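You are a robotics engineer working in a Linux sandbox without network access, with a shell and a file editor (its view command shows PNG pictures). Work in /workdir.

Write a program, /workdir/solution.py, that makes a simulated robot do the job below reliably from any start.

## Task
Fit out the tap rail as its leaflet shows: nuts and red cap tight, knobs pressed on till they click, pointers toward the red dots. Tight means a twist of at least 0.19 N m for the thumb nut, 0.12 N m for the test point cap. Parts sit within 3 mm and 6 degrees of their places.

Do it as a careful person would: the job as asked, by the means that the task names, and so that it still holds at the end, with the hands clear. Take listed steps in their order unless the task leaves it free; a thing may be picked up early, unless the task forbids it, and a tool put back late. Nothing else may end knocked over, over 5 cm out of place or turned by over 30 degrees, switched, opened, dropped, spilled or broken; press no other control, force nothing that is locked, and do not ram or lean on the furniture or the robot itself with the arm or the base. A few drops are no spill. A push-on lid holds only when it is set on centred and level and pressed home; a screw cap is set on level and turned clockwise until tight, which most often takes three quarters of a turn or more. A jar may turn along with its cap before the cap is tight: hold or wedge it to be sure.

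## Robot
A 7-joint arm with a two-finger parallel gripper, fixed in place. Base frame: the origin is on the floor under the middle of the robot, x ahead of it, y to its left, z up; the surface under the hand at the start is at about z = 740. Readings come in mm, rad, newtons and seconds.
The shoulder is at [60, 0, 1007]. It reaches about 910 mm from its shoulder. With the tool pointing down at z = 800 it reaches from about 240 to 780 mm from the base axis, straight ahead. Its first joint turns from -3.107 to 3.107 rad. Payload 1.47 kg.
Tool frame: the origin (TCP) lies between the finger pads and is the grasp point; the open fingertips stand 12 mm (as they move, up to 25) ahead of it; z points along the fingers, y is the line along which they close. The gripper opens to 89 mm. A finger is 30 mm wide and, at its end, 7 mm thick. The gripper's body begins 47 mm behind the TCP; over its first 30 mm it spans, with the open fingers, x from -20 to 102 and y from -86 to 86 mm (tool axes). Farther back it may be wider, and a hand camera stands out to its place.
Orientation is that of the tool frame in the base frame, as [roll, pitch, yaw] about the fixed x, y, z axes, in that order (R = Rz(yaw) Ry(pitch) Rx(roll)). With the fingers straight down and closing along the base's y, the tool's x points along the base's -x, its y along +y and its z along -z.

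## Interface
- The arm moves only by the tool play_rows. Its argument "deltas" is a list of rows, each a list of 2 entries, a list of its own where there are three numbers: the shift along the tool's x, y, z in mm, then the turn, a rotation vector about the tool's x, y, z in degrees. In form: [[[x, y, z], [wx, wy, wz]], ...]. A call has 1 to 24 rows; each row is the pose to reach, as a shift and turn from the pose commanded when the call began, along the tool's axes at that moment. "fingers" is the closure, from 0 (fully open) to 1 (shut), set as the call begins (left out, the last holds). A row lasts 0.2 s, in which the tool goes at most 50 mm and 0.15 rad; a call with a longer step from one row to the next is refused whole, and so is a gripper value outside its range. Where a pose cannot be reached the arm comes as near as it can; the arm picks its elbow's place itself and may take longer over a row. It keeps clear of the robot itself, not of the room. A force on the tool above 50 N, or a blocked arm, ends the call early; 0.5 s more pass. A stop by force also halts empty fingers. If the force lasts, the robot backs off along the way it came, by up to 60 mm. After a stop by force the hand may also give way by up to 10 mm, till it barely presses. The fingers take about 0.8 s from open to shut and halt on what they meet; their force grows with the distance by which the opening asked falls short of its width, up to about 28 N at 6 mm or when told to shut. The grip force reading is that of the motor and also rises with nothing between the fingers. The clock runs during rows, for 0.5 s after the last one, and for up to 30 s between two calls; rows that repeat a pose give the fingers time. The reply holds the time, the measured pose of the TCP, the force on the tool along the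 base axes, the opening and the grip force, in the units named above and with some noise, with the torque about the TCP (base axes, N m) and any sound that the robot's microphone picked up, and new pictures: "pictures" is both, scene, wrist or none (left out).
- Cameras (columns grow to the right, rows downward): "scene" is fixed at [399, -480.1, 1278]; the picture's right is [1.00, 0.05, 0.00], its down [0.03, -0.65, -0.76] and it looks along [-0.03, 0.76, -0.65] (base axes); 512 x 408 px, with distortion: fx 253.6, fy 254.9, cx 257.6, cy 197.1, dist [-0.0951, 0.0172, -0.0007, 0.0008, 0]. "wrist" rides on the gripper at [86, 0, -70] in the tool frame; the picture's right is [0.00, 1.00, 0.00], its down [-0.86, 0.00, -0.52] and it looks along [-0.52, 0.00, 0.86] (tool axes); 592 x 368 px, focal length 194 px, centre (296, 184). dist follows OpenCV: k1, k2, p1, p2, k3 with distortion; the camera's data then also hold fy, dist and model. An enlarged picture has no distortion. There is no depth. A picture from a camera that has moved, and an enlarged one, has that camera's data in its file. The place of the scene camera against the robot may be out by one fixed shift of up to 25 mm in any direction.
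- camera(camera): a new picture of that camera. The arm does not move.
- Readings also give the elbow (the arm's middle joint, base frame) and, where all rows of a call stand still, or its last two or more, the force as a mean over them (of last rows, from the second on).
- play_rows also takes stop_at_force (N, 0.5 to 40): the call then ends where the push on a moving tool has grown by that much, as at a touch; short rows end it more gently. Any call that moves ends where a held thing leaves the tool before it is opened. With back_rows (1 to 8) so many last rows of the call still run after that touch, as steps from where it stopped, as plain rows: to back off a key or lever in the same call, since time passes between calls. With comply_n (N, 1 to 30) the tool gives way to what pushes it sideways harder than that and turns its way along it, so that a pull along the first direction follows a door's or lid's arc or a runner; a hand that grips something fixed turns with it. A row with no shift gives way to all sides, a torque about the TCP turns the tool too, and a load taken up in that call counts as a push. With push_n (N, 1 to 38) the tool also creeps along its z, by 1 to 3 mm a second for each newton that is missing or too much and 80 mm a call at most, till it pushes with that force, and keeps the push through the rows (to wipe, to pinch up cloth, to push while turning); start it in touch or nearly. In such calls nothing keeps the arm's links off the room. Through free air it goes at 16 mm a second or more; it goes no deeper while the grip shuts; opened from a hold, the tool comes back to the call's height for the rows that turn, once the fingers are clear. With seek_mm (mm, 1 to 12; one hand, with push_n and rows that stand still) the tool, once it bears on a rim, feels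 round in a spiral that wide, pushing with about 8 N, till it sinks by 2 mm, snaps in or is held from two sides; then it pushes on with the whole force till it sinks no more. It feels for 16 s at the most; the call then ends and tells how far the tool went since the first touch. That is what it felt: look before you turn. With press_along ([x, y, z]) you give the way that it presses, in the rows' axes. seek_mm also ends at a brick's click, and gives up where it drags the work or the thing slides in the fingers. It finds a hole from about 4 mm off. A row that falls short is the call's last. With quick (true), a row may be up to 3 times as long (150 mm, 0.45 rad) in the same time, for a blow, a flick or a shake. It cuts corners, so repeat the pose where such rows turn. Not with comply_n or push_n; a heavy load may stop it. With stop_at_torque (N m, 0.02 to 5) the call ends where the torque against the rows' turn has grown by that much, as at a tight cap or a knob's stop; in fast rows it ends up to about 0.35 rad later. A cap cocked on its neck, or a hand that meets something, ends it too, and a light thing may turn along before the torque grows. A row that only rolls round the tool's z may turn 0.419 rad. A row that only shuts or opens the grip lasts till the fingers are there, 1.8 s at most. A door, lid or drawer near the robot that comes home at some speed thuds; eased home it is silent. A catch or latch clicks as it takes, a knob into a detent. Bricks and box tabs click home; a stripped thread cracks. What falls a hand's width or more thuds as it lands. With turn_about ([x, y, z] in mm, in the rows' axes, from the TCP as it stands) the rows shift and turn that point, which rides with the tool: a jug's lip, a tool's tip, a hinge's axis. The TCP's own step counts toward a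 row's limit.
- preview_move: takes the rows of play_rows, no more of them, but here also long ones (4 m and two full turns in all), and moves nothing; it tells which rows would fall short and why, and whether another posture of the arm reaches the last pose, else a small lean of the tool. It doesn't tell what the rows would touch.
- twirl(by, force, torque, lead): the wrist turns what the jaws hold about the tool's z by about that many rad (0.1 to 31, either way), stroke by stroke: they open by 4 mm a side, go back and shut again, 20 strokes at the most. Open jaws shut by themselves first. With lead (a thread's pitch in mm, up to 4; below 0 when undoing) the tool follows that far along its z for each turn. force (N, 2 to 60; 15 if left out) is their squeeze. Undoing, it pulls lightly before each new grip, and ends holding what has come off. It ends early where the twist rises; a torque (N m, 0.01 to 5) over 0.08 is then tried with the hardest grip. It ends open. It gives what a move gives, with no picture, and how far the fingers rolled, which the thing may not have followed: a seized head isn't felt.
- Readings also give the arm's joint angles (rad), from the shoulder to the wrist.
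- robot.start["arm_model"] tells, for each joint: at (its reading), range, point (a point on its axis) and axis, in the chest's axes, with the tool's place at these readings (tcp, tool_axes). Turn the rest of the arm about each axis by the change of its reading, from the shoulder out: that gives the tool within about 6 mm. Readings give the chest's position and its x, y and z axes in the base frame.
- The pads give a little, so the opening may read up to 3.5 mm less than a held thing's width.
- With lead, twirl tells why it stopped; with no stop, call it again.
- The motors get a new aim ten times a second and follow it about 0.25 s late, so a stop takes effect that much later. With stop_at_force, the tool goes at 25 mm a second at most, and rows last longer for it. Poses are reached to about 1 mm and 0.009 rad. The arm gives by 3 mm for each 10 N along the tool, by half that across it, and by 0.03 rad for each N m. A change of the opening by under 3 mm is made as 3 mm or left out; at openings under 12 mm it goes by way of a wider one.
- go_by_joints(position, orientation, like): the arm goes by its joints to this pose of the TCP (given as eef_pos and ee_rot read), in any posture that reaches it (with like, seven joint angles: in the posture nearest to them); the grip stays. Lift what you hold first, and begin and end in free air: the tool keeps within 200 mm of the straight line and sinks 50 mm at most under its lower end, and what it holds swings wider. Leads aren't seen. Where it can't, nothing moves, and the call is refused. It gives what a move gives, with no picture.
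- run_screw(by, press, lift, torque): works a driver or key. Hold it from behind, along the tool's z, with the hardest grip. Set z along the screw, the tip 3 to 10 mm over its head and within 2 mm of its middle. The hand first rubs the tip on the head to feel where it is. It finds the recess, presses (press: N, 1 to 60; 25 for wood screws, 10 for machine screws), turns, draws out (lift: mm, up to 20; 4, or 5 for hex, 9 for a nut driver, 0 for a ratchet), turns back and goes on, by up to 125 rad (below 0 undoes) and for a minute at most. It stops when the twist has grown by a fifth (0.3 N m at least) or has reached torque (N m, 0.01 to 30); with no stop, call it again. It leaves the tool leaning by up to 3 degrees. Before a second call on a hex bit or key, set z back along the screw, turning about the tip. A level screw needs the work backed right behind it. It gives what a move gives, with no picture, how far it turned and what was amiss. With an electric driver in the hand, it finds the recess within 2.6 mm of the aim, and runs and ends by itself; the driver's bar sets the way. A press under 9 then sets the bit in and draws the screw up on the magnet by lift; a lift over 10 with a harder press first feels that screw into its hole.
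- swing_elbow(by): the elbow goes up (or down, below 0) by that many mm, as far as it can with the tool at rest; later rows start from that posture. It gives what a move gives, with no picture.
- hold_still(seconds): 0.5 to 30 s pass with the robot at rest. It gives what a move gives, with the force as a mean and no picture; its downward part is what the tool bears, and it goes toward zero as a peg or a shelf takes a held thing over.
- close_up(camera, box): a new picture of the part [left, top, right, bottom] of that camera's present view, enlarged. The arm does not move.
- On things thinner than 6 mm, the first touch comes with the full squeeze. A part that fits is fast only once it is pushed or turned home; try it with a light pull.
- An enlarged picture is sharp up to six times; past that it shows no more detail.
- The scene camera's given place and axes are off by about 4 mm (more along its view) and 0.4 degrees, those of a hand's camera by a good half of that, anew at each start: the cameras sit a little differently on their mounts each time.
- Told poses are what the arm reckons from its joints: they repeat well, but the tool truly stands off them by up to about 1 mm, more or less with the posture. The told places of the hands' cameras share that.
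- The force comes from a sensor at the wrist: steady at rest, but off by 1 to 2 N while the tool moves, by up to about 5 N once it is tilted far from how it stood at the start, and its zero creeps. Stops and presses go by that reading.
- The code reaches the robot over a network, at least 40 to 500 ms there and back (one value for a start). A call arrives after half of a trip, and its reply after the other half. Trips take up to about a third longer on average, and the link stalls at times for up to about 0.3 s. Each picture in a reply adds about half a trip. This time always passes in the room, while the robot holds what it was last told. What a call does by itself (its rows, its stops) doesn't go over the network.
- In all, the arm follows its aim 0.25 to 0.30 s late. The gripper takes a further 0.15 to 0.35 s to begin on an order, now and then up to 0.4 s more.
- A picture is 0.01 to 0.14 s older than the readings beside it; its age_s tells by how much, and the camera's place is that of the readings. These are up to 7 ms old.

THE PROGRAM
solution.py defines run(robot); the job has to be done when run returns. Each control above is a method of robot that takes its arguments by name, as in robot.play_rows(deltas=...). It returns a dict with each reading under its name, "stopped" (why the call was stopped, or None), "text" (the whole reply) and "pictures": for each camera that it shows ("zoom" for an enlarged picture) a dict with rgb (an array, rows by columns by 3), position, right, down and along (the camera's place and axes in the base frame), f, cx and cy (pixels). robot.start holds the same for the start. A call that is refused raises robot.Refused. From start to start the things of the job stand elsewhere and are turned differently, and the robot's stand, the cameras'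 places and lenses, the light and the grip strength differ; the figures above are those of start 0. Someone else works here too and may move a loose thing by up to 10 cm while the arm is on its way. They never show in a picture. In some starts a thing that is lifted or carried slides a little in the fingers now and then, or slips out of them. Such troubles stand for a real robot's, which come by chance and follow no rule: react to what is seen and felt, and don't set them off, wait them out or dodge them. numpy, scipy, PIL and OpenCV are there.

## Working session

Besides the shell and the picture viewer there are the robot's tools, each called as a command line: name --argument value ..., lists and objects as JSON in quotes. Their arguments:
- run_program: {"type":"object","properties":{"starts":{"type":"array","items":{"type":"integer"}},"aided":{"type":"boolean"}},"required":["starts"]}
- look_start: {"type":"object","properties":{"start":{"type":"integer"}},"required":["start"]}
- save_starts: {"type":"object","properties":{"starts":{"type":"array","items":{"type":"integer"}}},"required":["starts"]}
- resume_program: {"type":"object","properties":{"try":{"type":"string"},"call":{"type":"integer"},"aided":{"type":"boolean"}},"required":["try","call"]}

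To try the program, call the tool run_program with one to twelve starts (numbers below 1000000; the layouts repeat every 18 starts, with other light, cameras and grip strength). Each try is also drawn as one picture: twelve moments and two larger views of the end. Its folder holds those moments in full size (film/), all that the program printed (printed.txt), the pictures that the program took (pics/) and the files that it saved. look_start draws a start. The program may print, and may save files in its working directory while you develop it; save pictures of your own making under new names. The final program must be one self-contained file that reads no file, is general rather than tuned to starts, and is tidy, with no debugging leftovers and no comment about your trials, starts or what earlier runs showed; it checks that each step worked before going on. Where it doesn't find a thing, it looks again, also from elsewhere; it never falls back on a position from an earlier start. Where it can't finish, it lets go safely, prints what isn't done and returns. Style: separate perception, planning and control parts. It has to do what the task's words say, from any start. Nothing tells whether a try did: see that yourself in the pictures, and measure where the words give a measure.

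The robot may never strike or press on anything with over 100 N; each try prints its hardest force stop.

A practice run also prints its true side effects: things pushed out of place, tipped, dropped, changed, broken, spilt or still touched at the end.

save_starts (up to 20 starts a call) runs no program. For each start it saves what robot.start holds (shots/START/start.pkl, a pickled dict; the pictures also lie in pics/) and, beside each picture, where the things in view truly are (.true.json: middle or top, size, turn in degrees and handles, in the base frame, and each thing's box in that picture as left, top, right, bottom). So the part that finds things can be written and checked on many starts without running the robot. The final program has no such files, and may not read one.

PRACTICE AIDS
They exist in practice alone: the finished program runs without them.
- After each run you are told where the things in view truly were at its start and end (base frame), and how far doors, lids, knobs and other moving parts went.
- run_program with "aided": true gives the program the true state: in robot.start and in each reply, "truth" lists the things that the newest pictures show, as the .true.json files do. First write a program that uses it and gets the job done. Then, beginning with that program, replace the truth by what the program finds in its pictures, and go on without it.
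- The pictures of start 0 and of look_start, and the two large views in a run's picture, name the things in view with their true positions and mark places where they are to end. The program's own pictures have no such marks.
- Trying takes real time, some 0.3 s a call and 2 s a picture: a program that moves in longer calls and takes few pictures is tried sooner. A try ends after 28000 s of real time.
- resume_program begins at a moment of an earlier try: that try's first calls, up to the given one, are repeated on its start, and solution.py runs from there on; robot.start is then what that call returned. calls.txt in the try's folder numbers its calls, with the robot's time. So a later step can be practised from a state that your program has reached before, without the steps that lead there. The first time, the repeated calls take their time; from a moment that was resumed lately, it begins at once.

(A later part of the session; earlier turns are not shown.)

```bash
cd /workdir && cat src/26_parts.py
```

```text
# Redness and yellowness of each colour, counted from those of the bench's wood.
COLOURS = {"wood": (0, 0), "brass": (0.04, 0.5), "blue": (-0.55, -0.8), "green": (-0.62, 0.03),
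           "grey": (-0.21, -0.33), "red": (0.75, -0.27)}


def wood_tint(views):
    _, red, yellow = tints(np.vstack([view.rgb[::4, ::4].reshape(-1, 3) for view in views]).astype(np.float32))
    woody = (red > 0.12) & (red < 0.55) & (yellow > 0.22) & (yellow < 0.95)
    return np.array([np.median(red[woody]), np.median(yellow[woody])])


def has_colour(rgb, colour, wood):
    _, red, yellow = tints(rgb)
    distances = [(red - wood[0] - r) ** 2 + (yellow - wood[1] - y) ** 2 for r, y in COLOURS.values()]
    return np.argmin(distances, 0) == list(COLOURS).index(colour)


def kernel_mean(image, inside):
    return cv2.filter2D(image.astype(np.float32), -1, (inside / inside.sum()).astype(np.float32),
                        borderType=cv2.BORDER_CONSTANT)


def peaks(score, spacing, least, most):
    """Cells of the highest local maxima."""
    top = cv2.dilate(score, np.ones((2 * spacing + 1,) * 2, np.uint8))
    cells = np.argwhere((score >= top) & (score > least))
    return sorted(map(tuple, cells), key=lambda cell: -score[cell])[:most]


@dataclass(eq=False)
class Part:
    kind: Kind
    pose: Pose
    score: float = 0.0
    examined: bool = False  # whether it was seen from all sides

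    @property
    def stands(self):
        return self.pose.tilt < 20 * DEG

    @property
    def middle(self):
        return self.pose.to_world(self.kind.core)

    @property
    def summits(self):
        return self.pose.to_world(self.kind.shape.summits)

    def distance(self, points):
        """How far points lie beside the part, as seen from above."""
        ends = [(-110, 0, 0), (120, 0, 0)] if self.kind is PANELS else [(0, 0, 0), (0, 0, self.kind.height)]
        first, last = self.pose.to_world(ends)[:, :2]
        way, offsets = unit(last - first), points[..., :2] - first
        along = np.clip(offsets @ way, 0, np.linalg.norm(last - first))
        return np.linalg.norm(offsets - along[..., None] * way, axis=-1) - self.kind.radius

    def overlaps(self, other):
        return min(self.distance(other.middle) - 0.7 * other.kind.radius,
                   other.distance(self.middle) - 0.7 * self.kind.radius) < 0


def at_rest(kind, axes, point):
    """The pose of a part with these axes that lies on the bench with its middle over a point."""
    lowest = (kind.shape.summits @ axes.T)[:, 2].min()
    return Pose(point - (axes @ kind.core) * [1, 1, 0] - lowest * UP, axes)


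class PartFinder:
    """Finds loose parts that stand on the bench, round the rail with what is fitted to it."""

    def __init__(self, rail, assembly, wood):
        self.rail, self.assembly, self.wood = rail, assembly, wood

    def in_sight(self, point, view, border=0.0):
        """Whether a point shows, at least border mm inside the picture."""
        sight = point + np.outer(np.arange(0, 200, 2.0), unit(view.camera.p - point))
        screens = view.screens + [(self.assembly, self.rail)]
        return (view.shows(view.project(point), border * view.f / np.linalg.norm(view.camera.p - point))
                and not any(shape.holds(place.to_local(sight), -2).any() for shape, place in screens))

    def off_board(self, points, margin=0.0):
        return ~BOARD.holds(self.rail.to_local(points) * [1, 1, 0] + 5 * UP, -margin)

    def spots(self, kind, view):
        """Places where something of the kind's colour and size stands."""
        plan = Plan.under(view, self.rail, 1.5)
        rgb, covered = plan.picture(view, kind.face)
        n = int(kind.radius / plan.cell) + 2
        u, v = np.meshgrid(*[np.arange(-n, n + 1) * plan.cell] * 2)
        likeness = has_colour(rgb, kind.colour, self.wood) * 1.0
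        if kind in (NUTS, BEZELS):  # bright metal may mirror the bench
            likeness += 0.75 * has_colour(rgb, "wood", self.wood)
        share = kernel_mean(likeness * covered, np.hypot(u, v) < kind.radius)
        rim = abs(np.hypot(u, v) - kind.radius) < 0.6 * plan.cell
        way = np.round(np.arctan2(v, u) / np.pi * EdgeMap.BINS).astype(int) % EdgeMap.BINS
        maps = EdgeMap(rgb).by_direction(1)[:, 1:-1, 1:-1] * covered
        votes = np.mean([kernel_mean(maps[i], rim & (way == i)) for i in np.unique(way[rim])], 0)
        score = share * (votes if kind.colour == "grey" else 0.3 + votes) * self.off_board(plan.points)
        points = [plan.points[cell] for cell in peaks(score.astype(np.float32), n, 0.2, 14)]
        return [Pose(point, self.rail.R) for point in points
                if self.in_sight(point + kind.face * UP, view, 0.7 * kind.radius)][:8]

    def oddities(self, kind, view, parts):
        """Places where something small, and none of these parts, stands out from the bench: (score, point)."""
        plan = Plan.under(view, self.rail, 1.5)
        rgb, covered = plan.picture(view, kind.radius)
        if kind.colour == "grey":
            around = cv2.medianBlur(rgb.astype(np.uint8), 51)
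            odd = np.clip(abs(np.log((rgb + 4) / (around + 4.0))).max(2) / 0.15 - 0.7, 0, 1)
        else:
            odd = has_colour(rgb, kind.colour, self.wood)
        odd = odd * covered * self.off_board(plan.points, 2)
        for part in parts:
            if kind.colour in ("grey", part.kind.colour):
                shift = (part.middle - view.camera.p) * (part.middle[2] - self.rail.p[2] - kind.radius)
                odd = odd * (part.distance(plan.points + shift / (part.middle[2] - view.camera.p[2])) > 5)
        reach = np.hypot(*np.meshgrid(*[np.arange(-30, 31) * plan.cell] * 2))
        score = kernel_mean(odd, reach < kind.radius) - kernel_mean(odd, abs(reach - kind.radius - 17) < 7)
        return [(score[cell], plan.points[cell]) for cell in peaks(score, 12, 0.15, 12)
                if self.in_sight(plan.points[cell] + kind.radius * UP, view, kind.radius)]

    def examine(self, kind, views, point):
        """The part of this kind that lies at a point, whichever way up.  The first view is from above."""
        fits = []
        for tilt, roll in ((0, 0), *kind.rests):
            lying = turn([0, tilt * DEG, 0]) @ turn(UP * roll * DEG)
            sectors = [[0]] if kind.turned and tilt % 180 == 0 else np.arange(0, 360, 10).reshape(4, -1)
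            for yaws in sectors:
                poses = [at_rest(kind, turn(UP * yaw * DEG) @ lying, point) for yaw in yaws]
                for _, pose in search(views[0], kind.shape, poses, grid(*np.eye(3)[:2], 14, 1.4))[:1]:
                    tip = 0.15 * (tilt % 180 > 0)
                    _, pose = refine(views, kind.shape, pose, np.array([4, 4, 1 + 10 * tip, tip, tip, 0.2]), blur=6)
                    fits.append((*self.evidence(kind, views, pose), pose))
        _, score, pose = max(fits, key=lambda fit: fit[0], default=(0, 0.0, Pose(point)))
        return Part(kind, pose, score, True)

    @staticmethod
    def evidence(kind, views, pose):
        """How much of what the views show a part at this pose explains, and the share of its edges that show."""
        shares = [refine([view], kind.shape, pose, np.array([0.7, 0.7, 0.7, 0, 0, 0]))[0] for view in views]
        counts = np.array([len(outline_in(view, kind.shape, pose)[0]) for view in views])
        return (np.array(shares) - 0.3) @ counts, np.average(shares, weights=counts + 1e-6)

    def panel_spots(self, views):
        plan = Plan(self.rail, (-700, 700), (-550, 400), 4.0)
        grey = np.zeros(plan.points.shape[:2], np.float32)
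        for view in views:
            rgb, covered = plan.picture(view, PANELS.face)
            grey = np.maximum(grey, has_colour(rgb, "grey", self.wood) & covered)
        u, v = np.meshgrid(*[np.arange(-42, 43) * plan.cell] * 2)
        yaws, scores = np.arange(0, 180, 3) * DEG, []
        for yaw in yaws:
            along, across = abs(u * np.cos(yaw) + v * np.sin(yaw)), abs(v * np.cos(yaw) - u * np.sin(yaw))
            inside = (along < 135) & (across < 27)
            scores.append(kernel_mean(grey, inside) - kernel_mean(grey, (along < 155) & (across < 45) & ~inside))
        best = np.max(scores, 0) * self.off_board(plan.points)
        return [Pose.upright(plan.points[cell], self.rail.yaw + yaws[np.argmax(scores, 0)[cell]])
                for cell in peaks(best.astype(np.float32), 15, 0.45, 2)]

    def fit(self, kind, views, guess):
        """The part of this kind that fits best near a guess."""
        view = min(views, key=lambda v: np.linalg.norm(v.project(guess.p) / v.size - [0.5, 0.45]))
        reach, turns = {PANELS: (16, np.arange(-3, 3.1, 1.5)), TAPS: (8, np.arange(0, 360, 12)),
                        SWITCHES: (5, np.arange(0, 180, 12))}.get(kind, (5, [0]))
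        poses = [Pose.upright(guess.p, guess.yaw + t * DEG) for t in turns]
        results = search(view, kind.shape, poses, grid(*self.rail.R.T[:2], reach, reach / 8))
        if kind is TAPS:
            results.sort(key=lambda result: -result[0] - 0.4 * self.outlet_shows(view, result[1]))
        slack = np.array([4, 4, 0.7, 0, 0, 0 if kind.turned else 0.2])
        fits = [refine(views, kind.shape, pose, slack) for _, pose in results[:2]]
        score, pose = max(fits, key=lambda fit: fit[0], default=(0.0, guess))
        if kind is PANELS:
            return self.read_panel(views, view, pose)
        if kind is KNOBS:
            shows, pose = read_pointer(view, pose)
            score *= shows
        return Part(kind, pose, score)

    def read_panel(self, views, view, rough):
        """Settles the panel's place along its length by its holes, and its heading by its red dots."""
        poses = [Pose.upright(rough.p, rough.yaw + flip) for flip in (0, np.pi)]
        fits = search(view, PANEL_FACE, poses, np.outer(np.arange(-90, 90.1, 1.0), rough.R[:, 0]))
        if not fits:
            return Part(PANELS, rough)
        redness, _, pose = max((self.dots_show(view, pose), score, pose) for score, pose in fits)
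        score, pose = refine(views, PANEL, pose, np.array([2, 2, 0.7, 0, 0, 0.05]))
        return Part(PANELS, pose, score * (redness > 0.25))

    @staticmethod
    def dots_show(view, pose):
        """How much redder the panel is at its dots than opposite them."""
        dots, blanks = pose.to_world(RED_DOTS), pose.to_world(RED_DOTS * [1, -1, 1])
        seen = view.shows(view.project(dots)) & view.shows(view.project(blanks))
        return (tints(view.colours(dots))[1] - tints(view.colours(blanks))[1])[seen].mean() if seen.any() else 0.0

    def outlet_shows(self, view, pose):
        """The share of a tap's outlet that is brass in the view; what the tap hides counts half."""
        points = np.array([(x, y, 20.0) for x in (-2, 2) for y in range(24, 40, 2)])
        hidden = TAP_BODY.hides(points, pose.to_local(view.camera.p), -2.0)
        return np.where(hidden, 0.5, has_colour(view.colours(pose.to_world(points)), "brass", self.wood)).mean()

    def stands_free(self, part, view):
        """Whether bare bench or mat shows round most of a part."""
        ring = np.array([heading(a) for a in np.arange(36) * 10 * DEG]) * (part.kind.radius + 7)
        rgb = view.colours(part.pose.p + ring + part.kind.face * UP)
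        light = tints(rgb)[0]
        even = abs(light - np.median(light)) < 0.08
        return (has_colour(rgb, "wood", self.wood) | has_colour(rgb, "grey", self.wood) & even).mean() > 0.55

    def find(self, kinds, views):
        """The parts of these kinds that the views show, surest first."""
        found = []
        for kind in kinds:
            if kind is PANELS:
                found += [self.fit(kind, views, spot) for spot in self.panel_spots(views)]
                continue
            for view in views:
                fits = [self.fit(kind, [view], spot) for spot in self.spots(kind, view)]
                found += [part for part in fits if self.stands_free(part, view)]
        parts = []
        for part in sorted(found, key=lambda part: -part.score - 0.25 * (part.kind is KNOBS)):
            if part.score > part.kind.sure and not any(map(part.overlaps, parts)):
                parts.append(part)
        return parts

    def update(self, parts, kinds, views):
        """A list of parts brought up to date with new views.  Those that have fallen over are kept as they are."""
        tipped = [part for part in parts if not part.stands]
        found = [new for new in self.find(kinds, views) if not any(map(new.overlaps, tipped))]
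        for part in parts:
            if not part.stands or any(map(part.overlaps, found)):
                continue
            top = part.pose.p + part.kind.face * UP
            clear = [view for view in views if self.in_sight(top, view, part.kind.radius + 5)]
            if clear:
                part = self.fit(part.kind, clear[:1], part.pose)
            if part.score > 0.8 * part.kind.sure:
                found.append(part)
        return found + tipped

    def clutter(self, views, parts):
        """Points on top of all that is neither bench, rail nor part, taken as higher the wider it is."""
        plan = Plan(self.rail, (-650, 600), (-500, 450), 5.0)
        bare = ~self.off_board(plan.points, 10)
        for view in views:
            rgb, covered = plan.picture(view)
            bare |= covered & has_colour(rgb, "wood", self.wood)
        for part in parts:
            bare |= part.distance(plan.points) < 5 + 0.6 * part.kind.face
        taken = cv2.morphologyEx((~bare).astype(np.uint8), cv2.MORPH_OPEN, np.ones((3, 3), np.uint8))
        depth = cv2.distanceTransform(taken, cv2.DIST_L2, 3) * plan.cell
        keep = (depth > 0) & (depth < 130)
        return plan.points[keep] + np.outer(15 + 2 * depth[keep], UP)


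def read_pointer(view, pose):
    """Whether the pointer shows on a standing knob, and the knob's pose turned to match it."""
    angles = np.arange(0, 360, 3) * DEG
    rays = np.array([heading(a) for a in angles])[:, None] * np.arange(4, 14)[:, None]
    light = np.sort(tints(view.colours(pose.p + KNOBS.height * UP + rays))[0], 1)[:, :7].mean(1)
    rough = Pose.upright(pose.p, angles[light.argmax()] - np.pi / 2)
    score, seen = refine([view], POINTER, rough, np.array([0.8, 0.8, 0, 0, 0, 0.15]), blur=5)
    return score > 0.45 and light.max() - np.median(light) > 0.35, Pose.upright(pose.p, seen.yaw)


def sight_held(view, kind, expected):
    """The pose of the part between the fingers.  Returns (score, pose)."""
    wide = kind is PANELS
    slack = np.array([1.5, 1.5, 1.5 if wide else 0.15, 0.02 * wide, 0.02 * wide, 0 if kind.turned else 0.03])
    score, pose = refine([view], kind.shape, expected, slack, expected.R, blur=8)
    if kind is KNOBS:
        shows, pose = read_pointer(view, pose)
        score *= shows
    return score, pose


def sight_pin(views, assembly, pin, rail):
    """The rail's pose as it shows close to a pin; each finer fit counts only where it is clear."""
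    for shape, slack, blur, least in ((assembly, [2, 2, 1], 8, 0.3), (pin, [1, 1, 0.7], 5, 0.4)):
        score, seen = refine(views, shape, rail, np.r_[slack, 0, 0, 0], blur=blur)
        if score > least and np.linalg.norm((seen.p - rail.p)[:2]) < 1.3 * slack[0]:
            rail = seen
    return rail


def sight_seated(view, seat, rail):
    """The pose of a part on its pin, in the rail's frame.  Returns (score, pose)."""
    kind = seat.kind
    results = search(view, kind.shape, [rail @ seat.pose], np.outer(np.arange(-4, seat.depth + 6, 0.4), UP))
    if not results:
        return 0.0, seat.pose
    score, pose = refine([view], kind.shape, results[0][1], np.array([0.2, 0.2, 2, 0, 0, 0 if kind.turned else 0.05]))
    if kind is KNOBS:
        shows, pose = read_pointer(view, pose)
        score *= shows
    return score, rail.inverse() @ pose
```

```bash
cd /workdir && cat src/30_arm_model.py src/34_plans.py
```

```text
# =============================================================================
# Planning
# =============================================================================

FULL_GAP = 88.8
CAMERA_IN_TOOL = np.array([86.0, 0.0, -70.0])


def tool_down(yaw, lean=0.0):
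    """Tool axes with the camera toward yaw; a positive lean points the fingers that way too."""
    x = heading(yaw)
    return np.c_[x, np.cross(-UP, x), -UP] @ turn([0, lean, 0])


def tip_ahead(gap):
    """How far the fingertips stand ahead of the TCP; they swing on an arc."""
    return np.sqrt(53.0 ** 2 - ((gap - 19) / 2) ** 2) - 27.8


def tip_corners(gap):
    """The corners of the fingertips in the tool's frame: away from the camera, and toward it."""
    return np.array([(x, 0, tip_ahead(gap)) for x in (-15.0, 15.0)])


def hand_boxes(gap):
    """The hand as boxes (x from, x to, |y| from, |y| to, z of the front face) that reach back."""
    half, tip = gap / 2, tip_ahead(gap)
    elbow_y, elbow_z = np.interp(gap, [0, 22, 62, 89], [53, 63, 79, 87]), np.interp(
        gap, [0, 22, 40, 62, 89], [-37, -42, -47, -55, -66])
    boxes = [(-16, 16, half, half + 7, tip), (-9, 9, half, half + 14, tip - 9),
             (-15, 15, half - 2, half + 17, tip - 39), (-22, 32, 0, 51, -47), (-38, 38, 0, 51, -105),
             (-57, 0, 0, 18, -79), (72, 112, 0, 15, -65), (0, 80, 0, 12, -86), (-70, 70, 0, 70, -160)]
    for share in np.arange(6) / 6:
        boxes.append((-8, 8, half, half + 18 + (share + 1 / 6) * (elbow_y - half - 18),
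                      tip - 43 + share * (elbow_z - tip + 43)))
    return np.array(boxes, float)


def hand_clearance(points, tool, gap):
    """Least distance from the hand to these points, below zero where one lies inside it."""
    x, y, z = tool.to_local(points).T
    near = (abs(x) < 170) & (abs(y) < 150)
    if not near.any():
        return 60.0
    x, y, z = x[near, None], abs(y[near, None]), z[near, None]
    x0, x1, y0, y1, front = hand_boxes(gap).T
    outside = np.stack([np.maximum(x0 - x, x - x1), np.maximum(np.where(y0 > 0, y0 - y, -99), y - y1), z - front])
    distance = np.linalg.norm(np.maximum(outside, 0), axis=0) + np.minimum(outside.max(0), 0)
    return min(60.0, distance.min())


def blocks_sight(points, tool):
    """Whether any of these points on top of things stands between the hand's camera and the fingertips."""
    x, y, z = tool.to_local(points).T
    line = np.interp(x, [0, CAMERA_IN_TOOL[0]], [tip_ahead(30), CAMERA_IN_TOOL[2]])
    return ((x > 16) & (x < CAMERA_IN_TOOL[0] + 10) & (abs(y) < 15) & (z < line + 14)).any()


def finger_screen(gap):
    """The fingers as a shape, to tell what they hide from the camera."""
    half, tip = gap / 2, tip_ahead(gap)
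    solids = []
    for side in (-1, 1):
        for x, thick, back, front in ((16, 7, 40, 0), (9, 14, 45, 9), (15, 18, 70, 39)):
            y0, y1 = sorted((side * (half + 1), side * (half + thick)))
            solids.append(box(-x, x, y0, y1, tip - back, tip - front))
    return Shape(solids)


class Kinematics:
    """The arm as the robot describes it, kept in one upright posture."""

    EASY = np.array([(-2.9, 2.9), (-0.55, 1.9), (-1, 1), (0.62, 2.9), (-2.9, 2.9), (0.2, 2.9), (-2.9, 2.9)])
    WRIST = 247.0
    REACH = 717.0

    def __init__(self, start):
        model = start["arm_model"]
        chest = Pose(start["chest position"], np.transpose(start["chest axes"]))
        self.rest = np.array(model["at"])
        self.points = chest.to_world(model["point"])
        self.axes = unit(np.array(model["axis"]) @ chest.R.T)
        self.tool = tool_pose(start)
        self.shoulder = self.points[0]

    def bearing(self, point):
        return bearing_of(point - self.shoulder)

    def radius(self, point):
        return np.hypot(*(point - self.shoulder)[:2])

    def stretch(self, tool):
        """How far the wrist is from the shoulder."""
        return np.linalg.norm(tool.p - self.WRIST * tool.R[:, 2] - self.shoulder)

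    def above(self, tool, height):
        """The pose raised to a height, and drawn in where the arm would be too short for it."""
        tool = tool.raised(max(0.0, height - tool.p[2]))
        for _ in range(30):
            if self.stretch(tool) > self.REACH:
                tool = tool.shifted(-5 * heading(self.bearing(tool.p)))
        return tool

    def forward(self, joints):
        """The tool's pose and its Jacobian."""
        link, points, axes = Pose(), [], []
        for point, axis, angle in zip(self.points, self.axes, joints - self.rest):
            points.append(link.to_world(point))
            axes.append(link.R @ axis)
            spin = turn(axis * angle)
            link = link @ Pose(point - spin @ point, spin)
        tool = link @ self.tool
        return tool, np.vstack([np.cross(axes, tool.p - np.array(points)).T, np.transpose(axes)])

    def solve(self, goal):
        """Joint angles for a tool pose, or None where it is out of comfortable reach."""
        if self.stretch(goal) > self.REACH:
            return None
        bearing = self.bearing(goal.p - self.WRIST * goal.R[:, 2])
        joints = np.array([bearing, 0.3, 0, 1.5, 0, 1.3, wrap(bearing - goal.yaw)])
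        for _ in range(25):
            tool, jacobian = self.forward(joints)
            error = np.r_[(goal.p - tool.p) / 300, cv2.Rodrigues(goal.R @ tool.R.T)[0].ravel()]
            if abs(error).max() < 5e-4:
                joints[6] = wrap(joints[6])
                return joints if ((joints > self.EASY[:, 0]) & (joints < self.EASY[:, 1])).all() else None
            jacobian[:3] /= 300
            jacobian[:, 2] = 0
            step = jacobian.T @ np.linalg.solve(jacobian @ jacobian.T + 1e-4 * np.eye(6), error)
            joints = joints + step * min(1, 0.5 / abs(step).max())
        return None

    def sweep(self, start, start_joints, goal, goal_joints):
        """Tool poses for rows that go round the shoulder and keep the wrist off its stop."""
        swing = wrap(self.bearing(goal.p) - self.bearing(start.p))
        roll = swing - (goal_joints[6] - start_joints[6])
        roll += wrap(goal.yaw - start.yaw - roll)
        lean = rotvec_of(turn(-UP * roll) @ goal.R @ start.R.T)
        count = int(max(abs(swing) * 750 + np.linalg.norm(goal.p - start.p), 350 * (abs(roll) + np.linalg.norm(lean))) / 45) + 1
        poses = []
        for share in np.arange(1, count + 1) / count:
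            radius = (1 - share) * self.radius(start.p) + share * self.radius(goal.p)
            point = self.shoulder + radius * heading(self.bearing(start.p) + share * swing)
            point[2] = (1 - share) * start.p[2] + share * goal.p[2]
            poses.append(Pose(point, turn(UP * roll * share) @ turn(lean * share) @ start.R))
        return poses


def between(start, goal, step=40.0):
    """Tool poses for the rows of a straight move; none if there is no way to go."""
    spin = rotvec_of(goal.R @ start.R.T)
    count = int(np.ceil(max(np.linalg.norm(goal.p - start.p) / step, np.linalg.norm(spin) / 0.13) - 1e-3))
    return [Pose(start.p + share * (goal.p - start.p), turn(share * spin) @ start.R)
            for share in np.arange(1, count + 1) / max(count, 1)]


def tool_pose(reading):
    return Pose(reading["eef_pos"], Rotation.from_euler("xyz", reading["ee_rot"]).as_matrix())


def viewpoint(target, axes, distance, sight):
    """The tool pose that puts the target this far from the camera, at the angle sight from the tool's z."""
    line = np.array([-np.sin(sight), 0, np.cos(sight)])
    return Pose(target - axes @ (CAMERA_IN_TOOL + distance * line), axes)


@dataclass(frozen=True)
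class Grip:
    """A way to hold a kind of part."""

    width: float         # between the pads
    tips: float          # height of the fingertips over the part's foot
    room: float = 14.0   # how much wider the fingers open to take it
    turns: tuple = ()    # the tool's yaws in the part's frame; any if empty
    along: float = 0.0   # the grip's place on the part's x axis
    roll: float = 0.0    # a sideways lean for more reach, which the part takes on as it is gripped
    ask: float = 0.0     # the opening asked for to hold it

    LET_GO = 7.0         # how much wider the fingers open to let go

    def tool(self, pose, yaw, lean=0.0):
        """The tool's pose that holds a part which stands at this pose."""
        axes = tool_down(yaw, lean)
        inset = 15 - 8 * min(1, lean / (12 * DEG))
        tip = pose.to_world([self.along, 0, self.tips + inset * np.sin(lean)])
        return Pose(tip - axes @ [inset - 15, 0, tip_ahead(self.width)], axes)

    @property
    def rolled(self):
        """The roll about the fingertips, in the tool's frame."""
        tip, spin = tip_ahead(self.width) * UP, turn([self.roll, 0, 0])
        return Pose(tip - spin @ tip, spin)


ALONG, ACROSS = (0, np.pi), (np.pi / 2, -np.pi / 2)

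# For each kind, the best grip first.  A seal is soft and is held lightly to stay round.
GRIPS = {CAPS: [Grip(23.2, 4), Grip(23.2, 4, 8)],
         SEALS: [Grip(17.5, 2.5, ask=16), Grip(17.5, 2.5, 8, ask=16)],
         TAPS: [Grip(7.8, 30, 18)],
         SWITCHES: [Grip(30.7, 4, 14, ACROSS), Grip(30.7, 4, 8, ACROSS), Grip(25.7, 5.5, 12, ALONG)],
         PANELS: [Grip(54, 2.8, 14, ALONG, along) for along in (5, -25, 35)]
         + [Grip(54, 4.2, 12, ALONG, 5, roll * DEG) for roll in (-5, 5, -8, 8)],
         NUTS: [Grip(25.6, 4), Grip(25.6, 4, 8)],
         BEZELS: [Grip(36.6, 2.5, 12), Grip(36.6, 2.5, 8)],
         KNOBS: [Grip(33.6, 8), Grip(33.6, 8, 8)]}


@dataclass(eq=False)
class Move:
    """A way to take a part and to set it at a goal."""

    part: Part
    grip: Grip
    goal: Pose
    take: Pose
    leave: Pose


def turning_hold(part, grip, axes, spin):
    """Where a hand with these axes best takes a part that is then turned by spin and set down again.

    Returns (merit, tool pose, how far the part has to fall when let go), or None.
    """
    kind, level = part.kind, part.summits[:, 2].min()
    band = part.pose.to_world(np.outer(np.arange(*kind.band, 0.5), UP))
    corners = tip_corners(grip.width) @ axes.T
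    way = unit(np.cross(axes[:, 1], UP))
    along, high = (a.reshape(-1, 1) for a in np.meshgrid(np.arange(-32, 32.1, 0.5), [1.3, 2.5, 4, 6, 9]))
    origins = band.mean(0) * [1, 1, 0] + along * way + (level + high) * UP - corners[corners[:, 2].argmin()]
    x, _, z = np.moveaxis((band - origins[:, None]) @ axes, -1, 0)
    depth = tip_ahead(grip.width) - z
    held = 0.5 * np.clip(np.minimum(15 - abs(x), np.minimum(depth, 33 - depth)) / 2, 0, 1).sum(1)
    tips_low = ((origins[:, None] + corners) @ spin[2]).min(1)
    fall = np.maximum((part.summits @ spin[2]).min() - tips_low + 1, 0)
    merit = np.where(held > 2.5, 3 * np.sqrt(np.minimum(held, 16)) - 0.6 * fall, -np.inf)
    for i in np.argsort(-merit)[:60]:
        tool = Pose(origins[i], axes)
        if np.isfinite(merit[i]) and (kind is not TAPS or hand_clearance(part.summits, tool, grip.width + 5) > 2):
            return merit[i], tool, fall[i]
    return None


class Bench:
    """What is known of the things on the bench."""

    def __init__(self, rail):
        self.rail = rail
        self.fitted = []
        self.parts = []
        self.fallen = set()  # the kinds of which a part may have fallen over
        self.clutter = np.zeros((0, 3))

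    @property
    def level(self):
        return self.rail.p[2]

    def loose_kinds(self):
        return [kind for kind in KINDS if any(seat.kind is kind and seat not in self.fitted for seat in SEATS)]

    def parts_of(self, kind):
        return sorted((part for part in self.parts if part.kind is kind), key=lambda part: -part.score)

    def mark_fitted(self, seat):
        self.fitted.append(seat)
        self.parts = [part for part in self.parts if part.kind in self.loose_kinds()]

    def assembly(self):
        """The rail with what is fitted to it so far."""
        return Shape(RAIL.solids + [solid for seat in self.fitted for solid in seat.kind.shape.placed(seat.pose)], 2.0)

    def obstacles(self, without=None):
        """Points on top of the rail and the parts."""
        things = [(RAIL, self.rail)] + [(seat.kind.shape, self.rail @ seat.pose) for seat in self.fitted]
        return np.vstack([pose.to_world(shape.summits) for shape, pose in things]
                         + [part.summits for part in self.parts if part is not without])


class Planner:
    """Chooses how the hand comes at things."""

    APPROACH = 80.0
    LEANS = np.array([0, 14, 22, 30, 38, 46]) * DEG
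    # As far as the hand can lean close to the bench, camera down and camera up.
    TURNING_LEANS = np.array([-32, -15, 0, 15, 30, 45, 60]) * DEG

    def __init__(self, kinematics, bench):
        self.kinematics, self.bench = kinematics, bench

    def merit(self, tool, gap, obstacles, wrist):
        """How well a tool pose suits; None where it would hit something known or is out of reach."""
        if self.kinematics.stretch(tool.raised(self.APPROACH)) > Kinematics.REACH:
            return None
        clear = hand_clearance(obstacles, tool, gap)
        joints = self.kinematics.solve(tool) if clear > 1.5 else None
        if joints is None or self.kinematics.solve(tool.raised(self.APPROACH)) is None:
            return None
        return (min(clear, 10) + 0.4 * min(hand_clearance(self.bench.clutter, tool, gap), 8)
                - 1.2 * abs(joints[6] - wrist) - 7 * blocks_sight(obstacles, tool))

    def holds(self, grip, pose, room, lean=0.0, without=None, roll=Pose(), wrist=0.0):
        """The ways to hold a part at a pose, as {index of the yaw: (merit, tool pose)}."""
        obstacles = self.bench.obstacles(without)
        obstacles = obstacles[np.linalg.norm((obstacles - pose.p)[:, :2], axis=1) < 200]
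        tools = [grip.tool(pose, pose.yaw + t, lean) @ roll for t in grip.turns or np.arange(0, 360, 10) * DEG]
        merits = [self.merit(tool, grip.width + room, obstacles, wrist) for tool in tools]
        return {i: (merit, tool) for i, (merit, tool) in enumerate(zip(merits, tools)) if merit is not None}

    def transfer(self, part, goal, lean=0.0):
        """The best move of a part to a goal, or None.  A threaded part is left with room to turn the wrist."""
        keyed, wrist = part.kind.period > np.pi, -1.2 * (part.kind in TIGHT)
        for grip in GRIPS[part.kind]:
            takes = self.holds(grip, part.pose, grip.room, lean, part, grip.rolled)
            leaves = self.holds(grip, goal, Grip.LET_GO, lean, part, wrist=wrist) if takes else {}
            pairs = [(takes[i][0] + 1.5 * leaves[j][0], i, j) for i in takes for j in leaves if i == j or not keyed]
            if pairs:
                _, i, j = max(pairs)
                return Move(part, grip, goal, takes[i][1], leaves[j][1])
        return None

    def at_seat(self, seat):
        """The best tool pose for working on a part that is on its pin."""
        holds = self.holds(GRIPS[seat.kind][0], self.bench.rail @ seat.pose, Grip.LET_GO)
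        return max(holds.values(), key=lambda hold: hold[0])[1]

    def free_spots(self, part):
        """Roomy places in easy reach where a part may be set down, best first."""
        points = Plan(self.bench.rail, (-300, 301), (-260, -60), 15.0).points.reshape(-1, 3)
        taken = cKDTree(np.vstack([self.bench.obstacles(part), self.bench.clutter])[:, :2])
        spine = np.outer(np.arange(-115, 126, 30) if part.kind is PANELS else [0], self.bench.rail.R[:, 0])
        room = taken.query((points[:, None] + spine)[..., :2])[0].min(1) - part.kind.radius
        radii = np.array([self.kinematics.radius(point) for point in points])
        merit = np.minimum(room, 45 if part.stands else 70) - 0.02 * np.linalg.norm(points - part.pose.p, axis=1)
        spots = []
        for i in np.argsort(-merit):
            if room[i] > 12 and 330 < radii[i] < 640 and all(np.linalg.norm(points[i] - s.p) > 40 for s in spots):
                swing = self.kinematics.bearing(points[i]) - self.kinematics.bearing(part.pose.p)
                spots.append(Pose.upright(points[i], self.bench.rail.yaw if len(spine) > 1 else part.pose.yaw + swing))
        return spots[:4]

    def relocation(self, part):
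        """A move that makes a part handier: nearer to upright if it has fallen over, else to a better place."""
        if not part.stands:
            return self.turning(part, True) or self.turning(part, False)
        spots = self.free_spots(part)
        moves = (self.transfer(part, spot, lean) for lean in self.LEANS for spot in spots)
        return next(filter(None, moves), None)

    def turning_takes(self, part, upward):
        """The ways to take a fallen part, as (merit, grip, tool pose, the turn it is given, its fall), best first.

        The fingers close along a level hinge, and the hand leans about it.  That turns a part by a quarter
        at most: one that lies on its top is laid on its edge first.
        """
        kind, tilt, obstacles = part.kind, part.pose.tilt, self.bench.obstacles(part)
        if tilt < 135 * DEG:
            hinges, wanted, spare = [unit(np.cross(part.pose.R[:, 2], UP))], tilt, kind.steady * DEG
        else:
            hinges = [heading(part.pose.yaw + a * DEG) for a in range(0, 180, 20 if kind.turned else 90)]
            wanted, spare = 92 * DEG, 8 * DEG
        takes = []
        for hinge, side, lean in product(hinges, (1, -1), self.TURNING_LEANS):
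            angle = upward * abs(np.clip(lean + side * wanted, *self.TURNING_LEANS[[0, -1]]) - lean)
            if upward and wanted - angle > max(spare, wanted - 91 * DEG):
                continue
            width = np.ptp(part.summits @ hinge) if kind is SWITCHES else GRIPS[kind][0].width
            grip, spin = replace(GRIPS[kind][0], width=width), turn(hinge * angle)
            hold = turning_hold(part, grip, tool_down(bearing_of(side * hinge) + np.pi / 2, lean), spin)
            merit = hold and self.merit(hold[1], grip.width + grip.room, obstacles, 0.0)
            if merit is not None:
                takes.append((merit + 2 * hold[0] + 8 * angle - 2 * abs(lean), grip, hold[1], spin, hold[2]))
        return sorted(takes, key=lambda take: -take[0])

    def turning(self, part, upward):
        """A move that lays a fallen part in a roomy place with its top toward the arm, turned upward or as it lay."""
        spots, obstacles = self.free_spots(part), self.bench.obstacles(part)
        for _, grip, take, spin, fall in self.turning_takes(part, upward)[:6]:
            moves = []
            for spot, yaw in product(spots, np.arange(0, 360, 20) * DEG):
                goal = at_rest(part.kind, turn(UP * yaw) @ spin @ part.pose.R, spot.p).raised(fall)
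                leave = goal @ part.pose.inverse() @ take
                merit = self.merit(leave, grip.width + Grip.LET_GO, obstacles, 0.0)
                if merit is not None:
                    facing = goal.R[:, 2] @ heading(self.kinematics.bearing(spot.p))
                    moves.append((merit - (1 if upward else 5) * facing, Move(part, grip, goal, take, leave)))
            if moves:
                return max(moves, key=lambda move: move[0])[1]
        return None

    def next_move(self, kind, goal):
        """Takes a part of this kind to the goal, else makes one handier, else takes away what stands beside it."""
        parts = sorted(self.bench.parts_of(kind), key=lambda part: not part.stands)
        beside = [other for part in parts for other in self.bench.parts
                  if other is not part and other.distance(part.middle) < 60]
        moves = chain((self.transfer(part, goal) for part in parts if part.stands),
                      map(self.relocation, parts + beside))
        return next(filter(None, moves), None)

    def viewpoint(self, target, distance, side=0, slant=0):
        """A reachable tool pose that looks down on a point, turned by about side and slanting by slant degrees."""
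        for yaw in side + np.array([0, 30, -30, 60, -60]):
            for lean in np.array([18, 10, 26, 0, 34, -10, 42]) - slant:
                axes = tool_down(self.bench.rail.yaw + np.pi / 2 + yaw * DEG, lean * DEG)
                tool = viewpoint(target, axes, distance, 18 * DEG)
                if self.kinematics.solve(tool) is not None:
                    return tool
        return None
```

```bash
cd /workdir && cat src/40_arm.py src/42_scout.py
```

```text
# =============================================================================
# Control
# =============================================================================


class Setback(Exception):
    """A step did not work; it may be tried again."""


def spin_by(angle):
    """A turn about the tool's z; above zero it is clockwise as seen from above."""
    return Pose.upright([0, 0, 0], angle)


class Arm:
    """Moves the robot and keeps track of its readings and of the pose that it was last told."""

    GIVE = np.array([0.15, 0.15, 0.3])

    def __init__(self, robot):
        self.robot = robot
        self.kinematics = Kinematics(robot.start)
        self.aim = tool_pose(robot.start)
        self.tare = np.zeros(3)
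        self.clicks = 0
        self.take(robot.start)

    @staticmethod
    def only_slipped(stopped):
        """Whether a call was stopped by no more than a change in the grip, as when a soft part gives."""
        return "left the tool" in (stopped or "")

    def take(self, reading):
        """Notes a reading and keeps the commanded pose in step with it.  Returns why the call stopped, or None."""
        self.reading, self.pose, self.still = reading, tool_pose(reading), False
        self.gap, self.joints = reading["finger_gap"], np.array(reading["joint angles"])
        self.force = np.array(reading.get("mean force", reading["ft_force"]), float) - self.tare
        self.clicks += any(sound in str(reading.get("heard")) for sound in ("snap", "click"))
        load = self.force if np.linalg.norm(self.force) > 2.5 else np.zeros(3)
        unloaded = self.pose.p - self.pose.R @ (self.GIVE * (self.pose.R.T @ load))
        askew = np.clip(rotvec_of(self.aim.R @ self.pose.R.T), -0.006, 0.006)
        self.aim = Pose(unloaded + np.clip(self.aim.p - unloaded, -0.7, 0.7), turn(askew) @ self.pose.R)
        return reading.get("stopped")

    def follow(self, poses, **options):
        """Runs through these tool poses, one a row.  Returns why it was stopped, or None."""
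        for first in range(0, len(poses), 24):
            batch = poses[first:first + 24]
            moves = [self.aim.inverse() @ pose for pose in batch]
            try:
                reading = self.robot.play_rows(
                    deltas=[[move.p.tolist(), np.degrees(rotvec_of(move.R)).tolist()] for move in moves], **options)
            except self.robot.Refused as refusal:
                raise Setback(f"a move was refused: {refusal}") from refusal
            self.aim = batch[-1]
            if self.take(reading):
                return reading["stopped"]
        return None

    def go(self, poses):
        """Follows a path through free air to its end."""
        stopped = self.follow(poses)
        if not stopped and poses and np.linalg.norm(self.pose.p - poses[-1].p) > 1.5:
            stopped = self.follow(between(self.aim, poses[-1], 25))
        if stopped or poses and np.linalg.norm(self.pose.p - poses[-1].p) > 5:
            raise Setback(f"the arm did not arrive: {stopped or 'out of reach'}")

    def line(self, goal, step=35.0):
        self.go(between(self.aim, goal, step))

    def feel(self, goal, step, force=4.0):
        """Goes straight toward a pose, step mm a row.  Returns whether it met something."""
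        for _ in range(4):
            stopped = self.follow(between(self.aim, goal, step), stop_at_force=force)
            if not self.only_slipped(stopped):
                break
        return bool(stopped)

    def swing(self, goal):
        """Goes to a pose by the joints, high over the bench."""
        joints = self.kinematics.solve(goal)
        if joints is None:
            raise Setback("a pose is out of reach")
        try:
            reading = self.robot.go_by_joints(position=goal.p.tolist(), like=joints.tolist(),
                                              orientation=Rotation.from_matrix(goal.R).as_euler("xyz").tolist())
        except self.robot.Refused:
            self.go(self.kinematics.sweep(self.aim, self.joints, goal, joints))
            return
        self.aim = goal
        if self.take(reading):
            raise Setback(f"the arm did not arrive: {reading['stopped']}")

    def rest(self, rows=3, **options):
        stopped = self.follow([self.aim] * rows, **options)
        self.still = True
        return stopped

    def settle(self):
        if not self.still:
            self.rest(1)

    def zero_force(self):
        self.rest()
        self.tare = self.tare + self.force
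        self.force = np.zeros(3)

    def set_gap(self, gap):
        self.rest(2, fingers=float(np.clip(1 - gap / FULL_GAP, 0, 1)))

    def press(self, force, floor, till_click=False):
        """Pushes straight down in short steps till the tool bears this force, then eases off.

        It also ends at the height floor.  Returns the height that was reached.
        """
        clicks, start, told = self.clicks, self.pose.p, np.zeros(3)
        for _ in range(30):
            missing = force - self.force[2]
            if missing < 1.5 or self.pose.p[2] < floor or till_click and self.clicks > clicks:
                break
            step = self.GIVE * self.force * [1, 1, 0] - UP * np.clip(0.55 * missing, 1.2, 3.5)
            stopped = self.follow([self.aim.shifted(step * share) for share in (0.5, 1, 1, 1)])
            if stopped and not self.only_slipped(stopped):
                return self.pose.p[2]
            start, told = (self.pose.p, np.zeros(3)) if stopped else (start, told + step)
        reached = self.pose.p
        self.follow(between(self.aim, self.aim.shifted(reached - start - told), 4.0))
        return reached[2]

    def twirl(self, by, torque, lead):
        stopped = self.take(self.robot.twirl(by=by, force=15, torque=torque, lead=lead))
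        return stopped, abs(self.reading.get("fingers rolled", by))

    def twist(self, torque):
        """Grips and turns on in small steps till this torque resists.  Returns the most that was borne."""
        def felt(angle):
            self.follow([self.aim @ spin_by(angle)] * 2)
            return self.reading["ft_torque"][2]

        zero = np.mean([felt(0) for _ in range(4)])
        self.set_gap(0)
        twists, most = [felt(2 * DEG) - zero for _ in range(2)], 0.0
        while most < torque and len(twists) < 16:
            twists.append(felt(1.5 * DEG) - zero)
            most = max(most, np.mean(twists[-3:]))
        return most


class HandCamera:
    """Takes pictures with the wrist camera.  Its pose is reckoned from the arm's readings."""

    def __init__(self, robot, arm):
        self.robot, self.arm = robot, arm
        self.whole = View(robot.start["pictures"]["wrist"])
        self.mount = arm.pose.inverse() @ self.whole.camera

    def look(self, target, zoom):
        """A picture enlarged about a point, taken at rest."""
        self.arm.settle()
        camera = self.arm.pose @ self.mount
        local = camera.to_local(target)
        middle = self.whole.centre + self.whole.f * local[:2] / max(local[2], 1.0)
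        size = self.whole.size / zoom
        corner = np.clip(middle - size / 2, 0, self.whole.size - size)
        picture = self.robot.close_up(camera="wrist", box=np.r_[corner, corner + size].tolist())["pictures"]["zoom"]
        view = View(picture, camera, self.arm.pose)
        view.screens = [(finger_screen(self.arm.gap), view.tool)]
        return view


class Scout:
    """Finds the rail and keeps track of what lies on the bench."""

    BENCH_GUESS = 740.0
    HIGH = 210.0
    # Turn and lean of the tool (degrees), distance, angle of sight and aim along the rail.
    CALIBRATION_VIEWS = ((0, 0, 170, 10, 0), (0, -20, 170, 30, 0), (60, 0, 140, 30, -35), (130, 0, 150, 25, -35),
                         (90, 25, 200, 20, 35), (0, 10, 320, 18, 0), (-60, 0, 140, 30, 35), (-130, 0, 150, 25, 35),
                         (-90, -20, 200, 25, -35))
    # Turn of the hand (degrees) and the places, in the rail's frame, that each survey looks at.
    SURVEYS = ((0, [(-290, 85), (0, 85), (290, 85), (290, -170), (0, -170), (-290, -170)]),
               (60, [(-400, -30), (-150, 130), (130, 130), (380, 60), (380, -200), (130, -130), (-130, -130),
                     (-380, -250)]))
    # Turn and slant of the hand (degrees) for the looks at a part that may have fallen over.
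    ALL_ROUND = ((0, 0), (0, 35), (-110, 35), (110, 35))

    def __init__(self, robot, arm):
        self.arm, self.camera = arm, HandCamera(robot, arm)
        self.scene = View(robot.start["pictures"]["scene"])
        self.bench = self.planner = self.wood = None

    @property
    def finder(self):
        return PartFinder(self.bench.rail, self.bench.assembly(), self.wood)

    def prepare(self):
        """Measures the rail and the camera's mount, then looks for the parts."""
        rail = self.find_rail()
        error, rail, misfit = calibrate(self.calibration_views(rail), rail)
        if misfit > 0.6:
            raise Setback("the rail could not be measured")
        self.camera.mount = self.camera.mount @ error
        self.bench = Bench(rail)
        self.planner = Planner(self.arm.kinematics, self.bench)
        views = self.survey(0)
        self.bench.clutter = self.finder.clutter(views, self.bench.parts)

    def find_rail(self):
        """Looks from above wherever the scene picture, or the last look, shows something like the rail."""
        kinematics = self.arm.kinematics
        guesses, visited = guess_rails(self.scene, self.BENCH_GUESS, 5), []
        while guesses and len(visited) < 8:
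            guess = guesses.pop(0)
            yaw = guess.yaw + np.pi / 2
            yaw += np.pi * (np.cos(yaw - kinematics.bearing(guess.p)) < 0)
            tool = viewpoint(guess.p, tool_down(yaw, 18 * DEG), 350, 18 * DEG)
            if (not 350 < kinematics.radius(guess.p) < 720 or kinematics.solve(tool) is None
                    or any(np.linalg.norm(guess.p - place) < 35 for place in visited)):
                continue
            self.arm.swing(tool)
            visited.append(guess.p)
            score, rail = fit_rail(self.camera.look(guess.p, 1.6), guess)
            if score > 0.4:
                return rail
            guesses = guess_rails(self.camera.look(guess.p, 1.0), self.BENCH_GUESS, 1) + guesses
        raise Setback("the rail was not found")

    def calibration_views(self, rail):
        views = []
        for yaw, lean, distance, sight, x in self.CALIBRATION_VIEWS:
            target = rail.to_world([x, 0, 50])
            tool = viewpoint(target, tool_down(rail.yaw + np.pi / 2 + yaw * DEG, lean * DEG), distance, sight * DEG)
            tool.p[2] = max(tool.p[2], rail.p[2] + 165)
            if self.arm.kinematics.solve(tool) is not None:
                self.arm.swing(tool)
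                views.append(self.camera.look(target, max(2.6, distance / 80)))
        return views

    def rise(self):
        self.arm.line(self.arm.kinematics.above(self.arm.aim, self.bench.level + self.HIGH))

    def look_down(self, target, zoom, side=0, slant=0):
        """A view of a point from high over the bench, or None where the arm cannot get there."""
        tool = self.planner.viewpoint(target, 340, side, slant)
        if tool is None:
            return None
        self.rise()
        self.arm.swing(tool)
        view = self.camera.look(target, zoom)
        view.screens.append((self.bench.assembly(), self.bench.rail))
        return view

    def survey(self, number):
        """Looks over the whole bench for standing parts.  Returns the views."""
        side, places = self.SURVEYS[number]
        views = list(filter(None, (self.look_down(self.bench.rail.to_world([x, y, 0]), 1.8, side) for x, y in places)))
        self.wood = wood_tint(views)
        self.bench.parts = self.finder.update(self.bench.parts, self.bench.loose_kinds(), views)
        return views

    def examine(self, kind, point):
        """Looks at a place from all sides.  Returns whether a part of this kind is there, whichever way up."""
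        point = np.r_[point[:2], self.bench.level - 0.4]
        views = list(filter(None, (self.look_down(point + kind.core, 5, *way) for way in self.ALL_ROUND)))
        part = self.finder.examine(kind, views, point) if views else Part(kind, Pose())
        if part.score > kind.sure:
            self.bench.parts = [part] + [other for other in self.bench.parts if not (
                other.kind is kind and other.overlaps(part) or np.linalg.norm(other.middle - part.middle) < 10)]
        return part.score > kind.sure

    def examine_oddities(self, kind, views, near=None):
        """Examines what stands out in the views, the likeliest first, till a part of this kind is found."""
        oddities = [oddity for view in views for oddity in self.finder.oddities(kind, view, self.bench.parts)]
        oddities.sort(key=lambda odd: -odd[0] + (0 if near is None else np.linalg.norm(odd[1] - near) / 400))
        tried = []
        for _, point in oddities:
            if len(tried) < 4 and all(np.linalg.norm(point - other) > 12 for other in tried):
                tried.append(point)
                if self.examine(kind, point):
                    return

    def recover(self, kind, point):
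        """Looks for a part that was dropped or tipped over near a point."""
        self.bench.fallen.add(kind)
        point = np.r_[point[:2], self.bench.level]
        view = self.look_down(point, 1.8)
        if view is not None and kind is PANELS:
            self.bench.parts = self.finder.update(self.bench.parts, [kind], [view])
        elif view is not None:
            self.examine_oddities(kind, [view], point)

    def search(self, kind):
        """Looks again, and from elsewhere, till a part of this kind is known and it is sure which way up it is."""
        for number in range(len(self.SURVEYS)):
            if not self.bench.parts_of(kind):
                views = self.survey(number)
                if not self.bench.parts_of(kind) and kind.rests:
                    self.examine_oddities(kind, views)
        if not self.bench.parts_of(kind):
            raise Setback(f"no {kind.name} was found")
        for part in self.bench.parts_of(kind) if kind in self.bench.fallen and kind.rests else ():
            if not part.examined:
                self.examine(kind, part.middle)

    def look_at(self, part):
        """Looks at a part from close by.  Returns the view, and the part as it is now or None."""
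        kind, bench = part.kind, self.bench
        view = self.camera.look(part.middle, 1.2 if kind is PANELS else 2.4)
        if part.stands:
            bench.parts = self.finder.update(bench.parts, [k for k in bench.loose_kinds() if k is not PANELS], [view])
        else:
            score, pose = refine([view], kind.shape, part.pose, np.array([2, 2, 0, 0, 0, 0.05]), blur=6)
            bench.parts += [Part(kind, pose, score, True)] * int(score > 0.8 * kind.sure)
        if part in bench.parts:
            bench.parts.remove(part)
        return view, next((new for new in bench.parts_of(kind)
                           if new.stands == part.stands and part.overlaps(new)), None)
```

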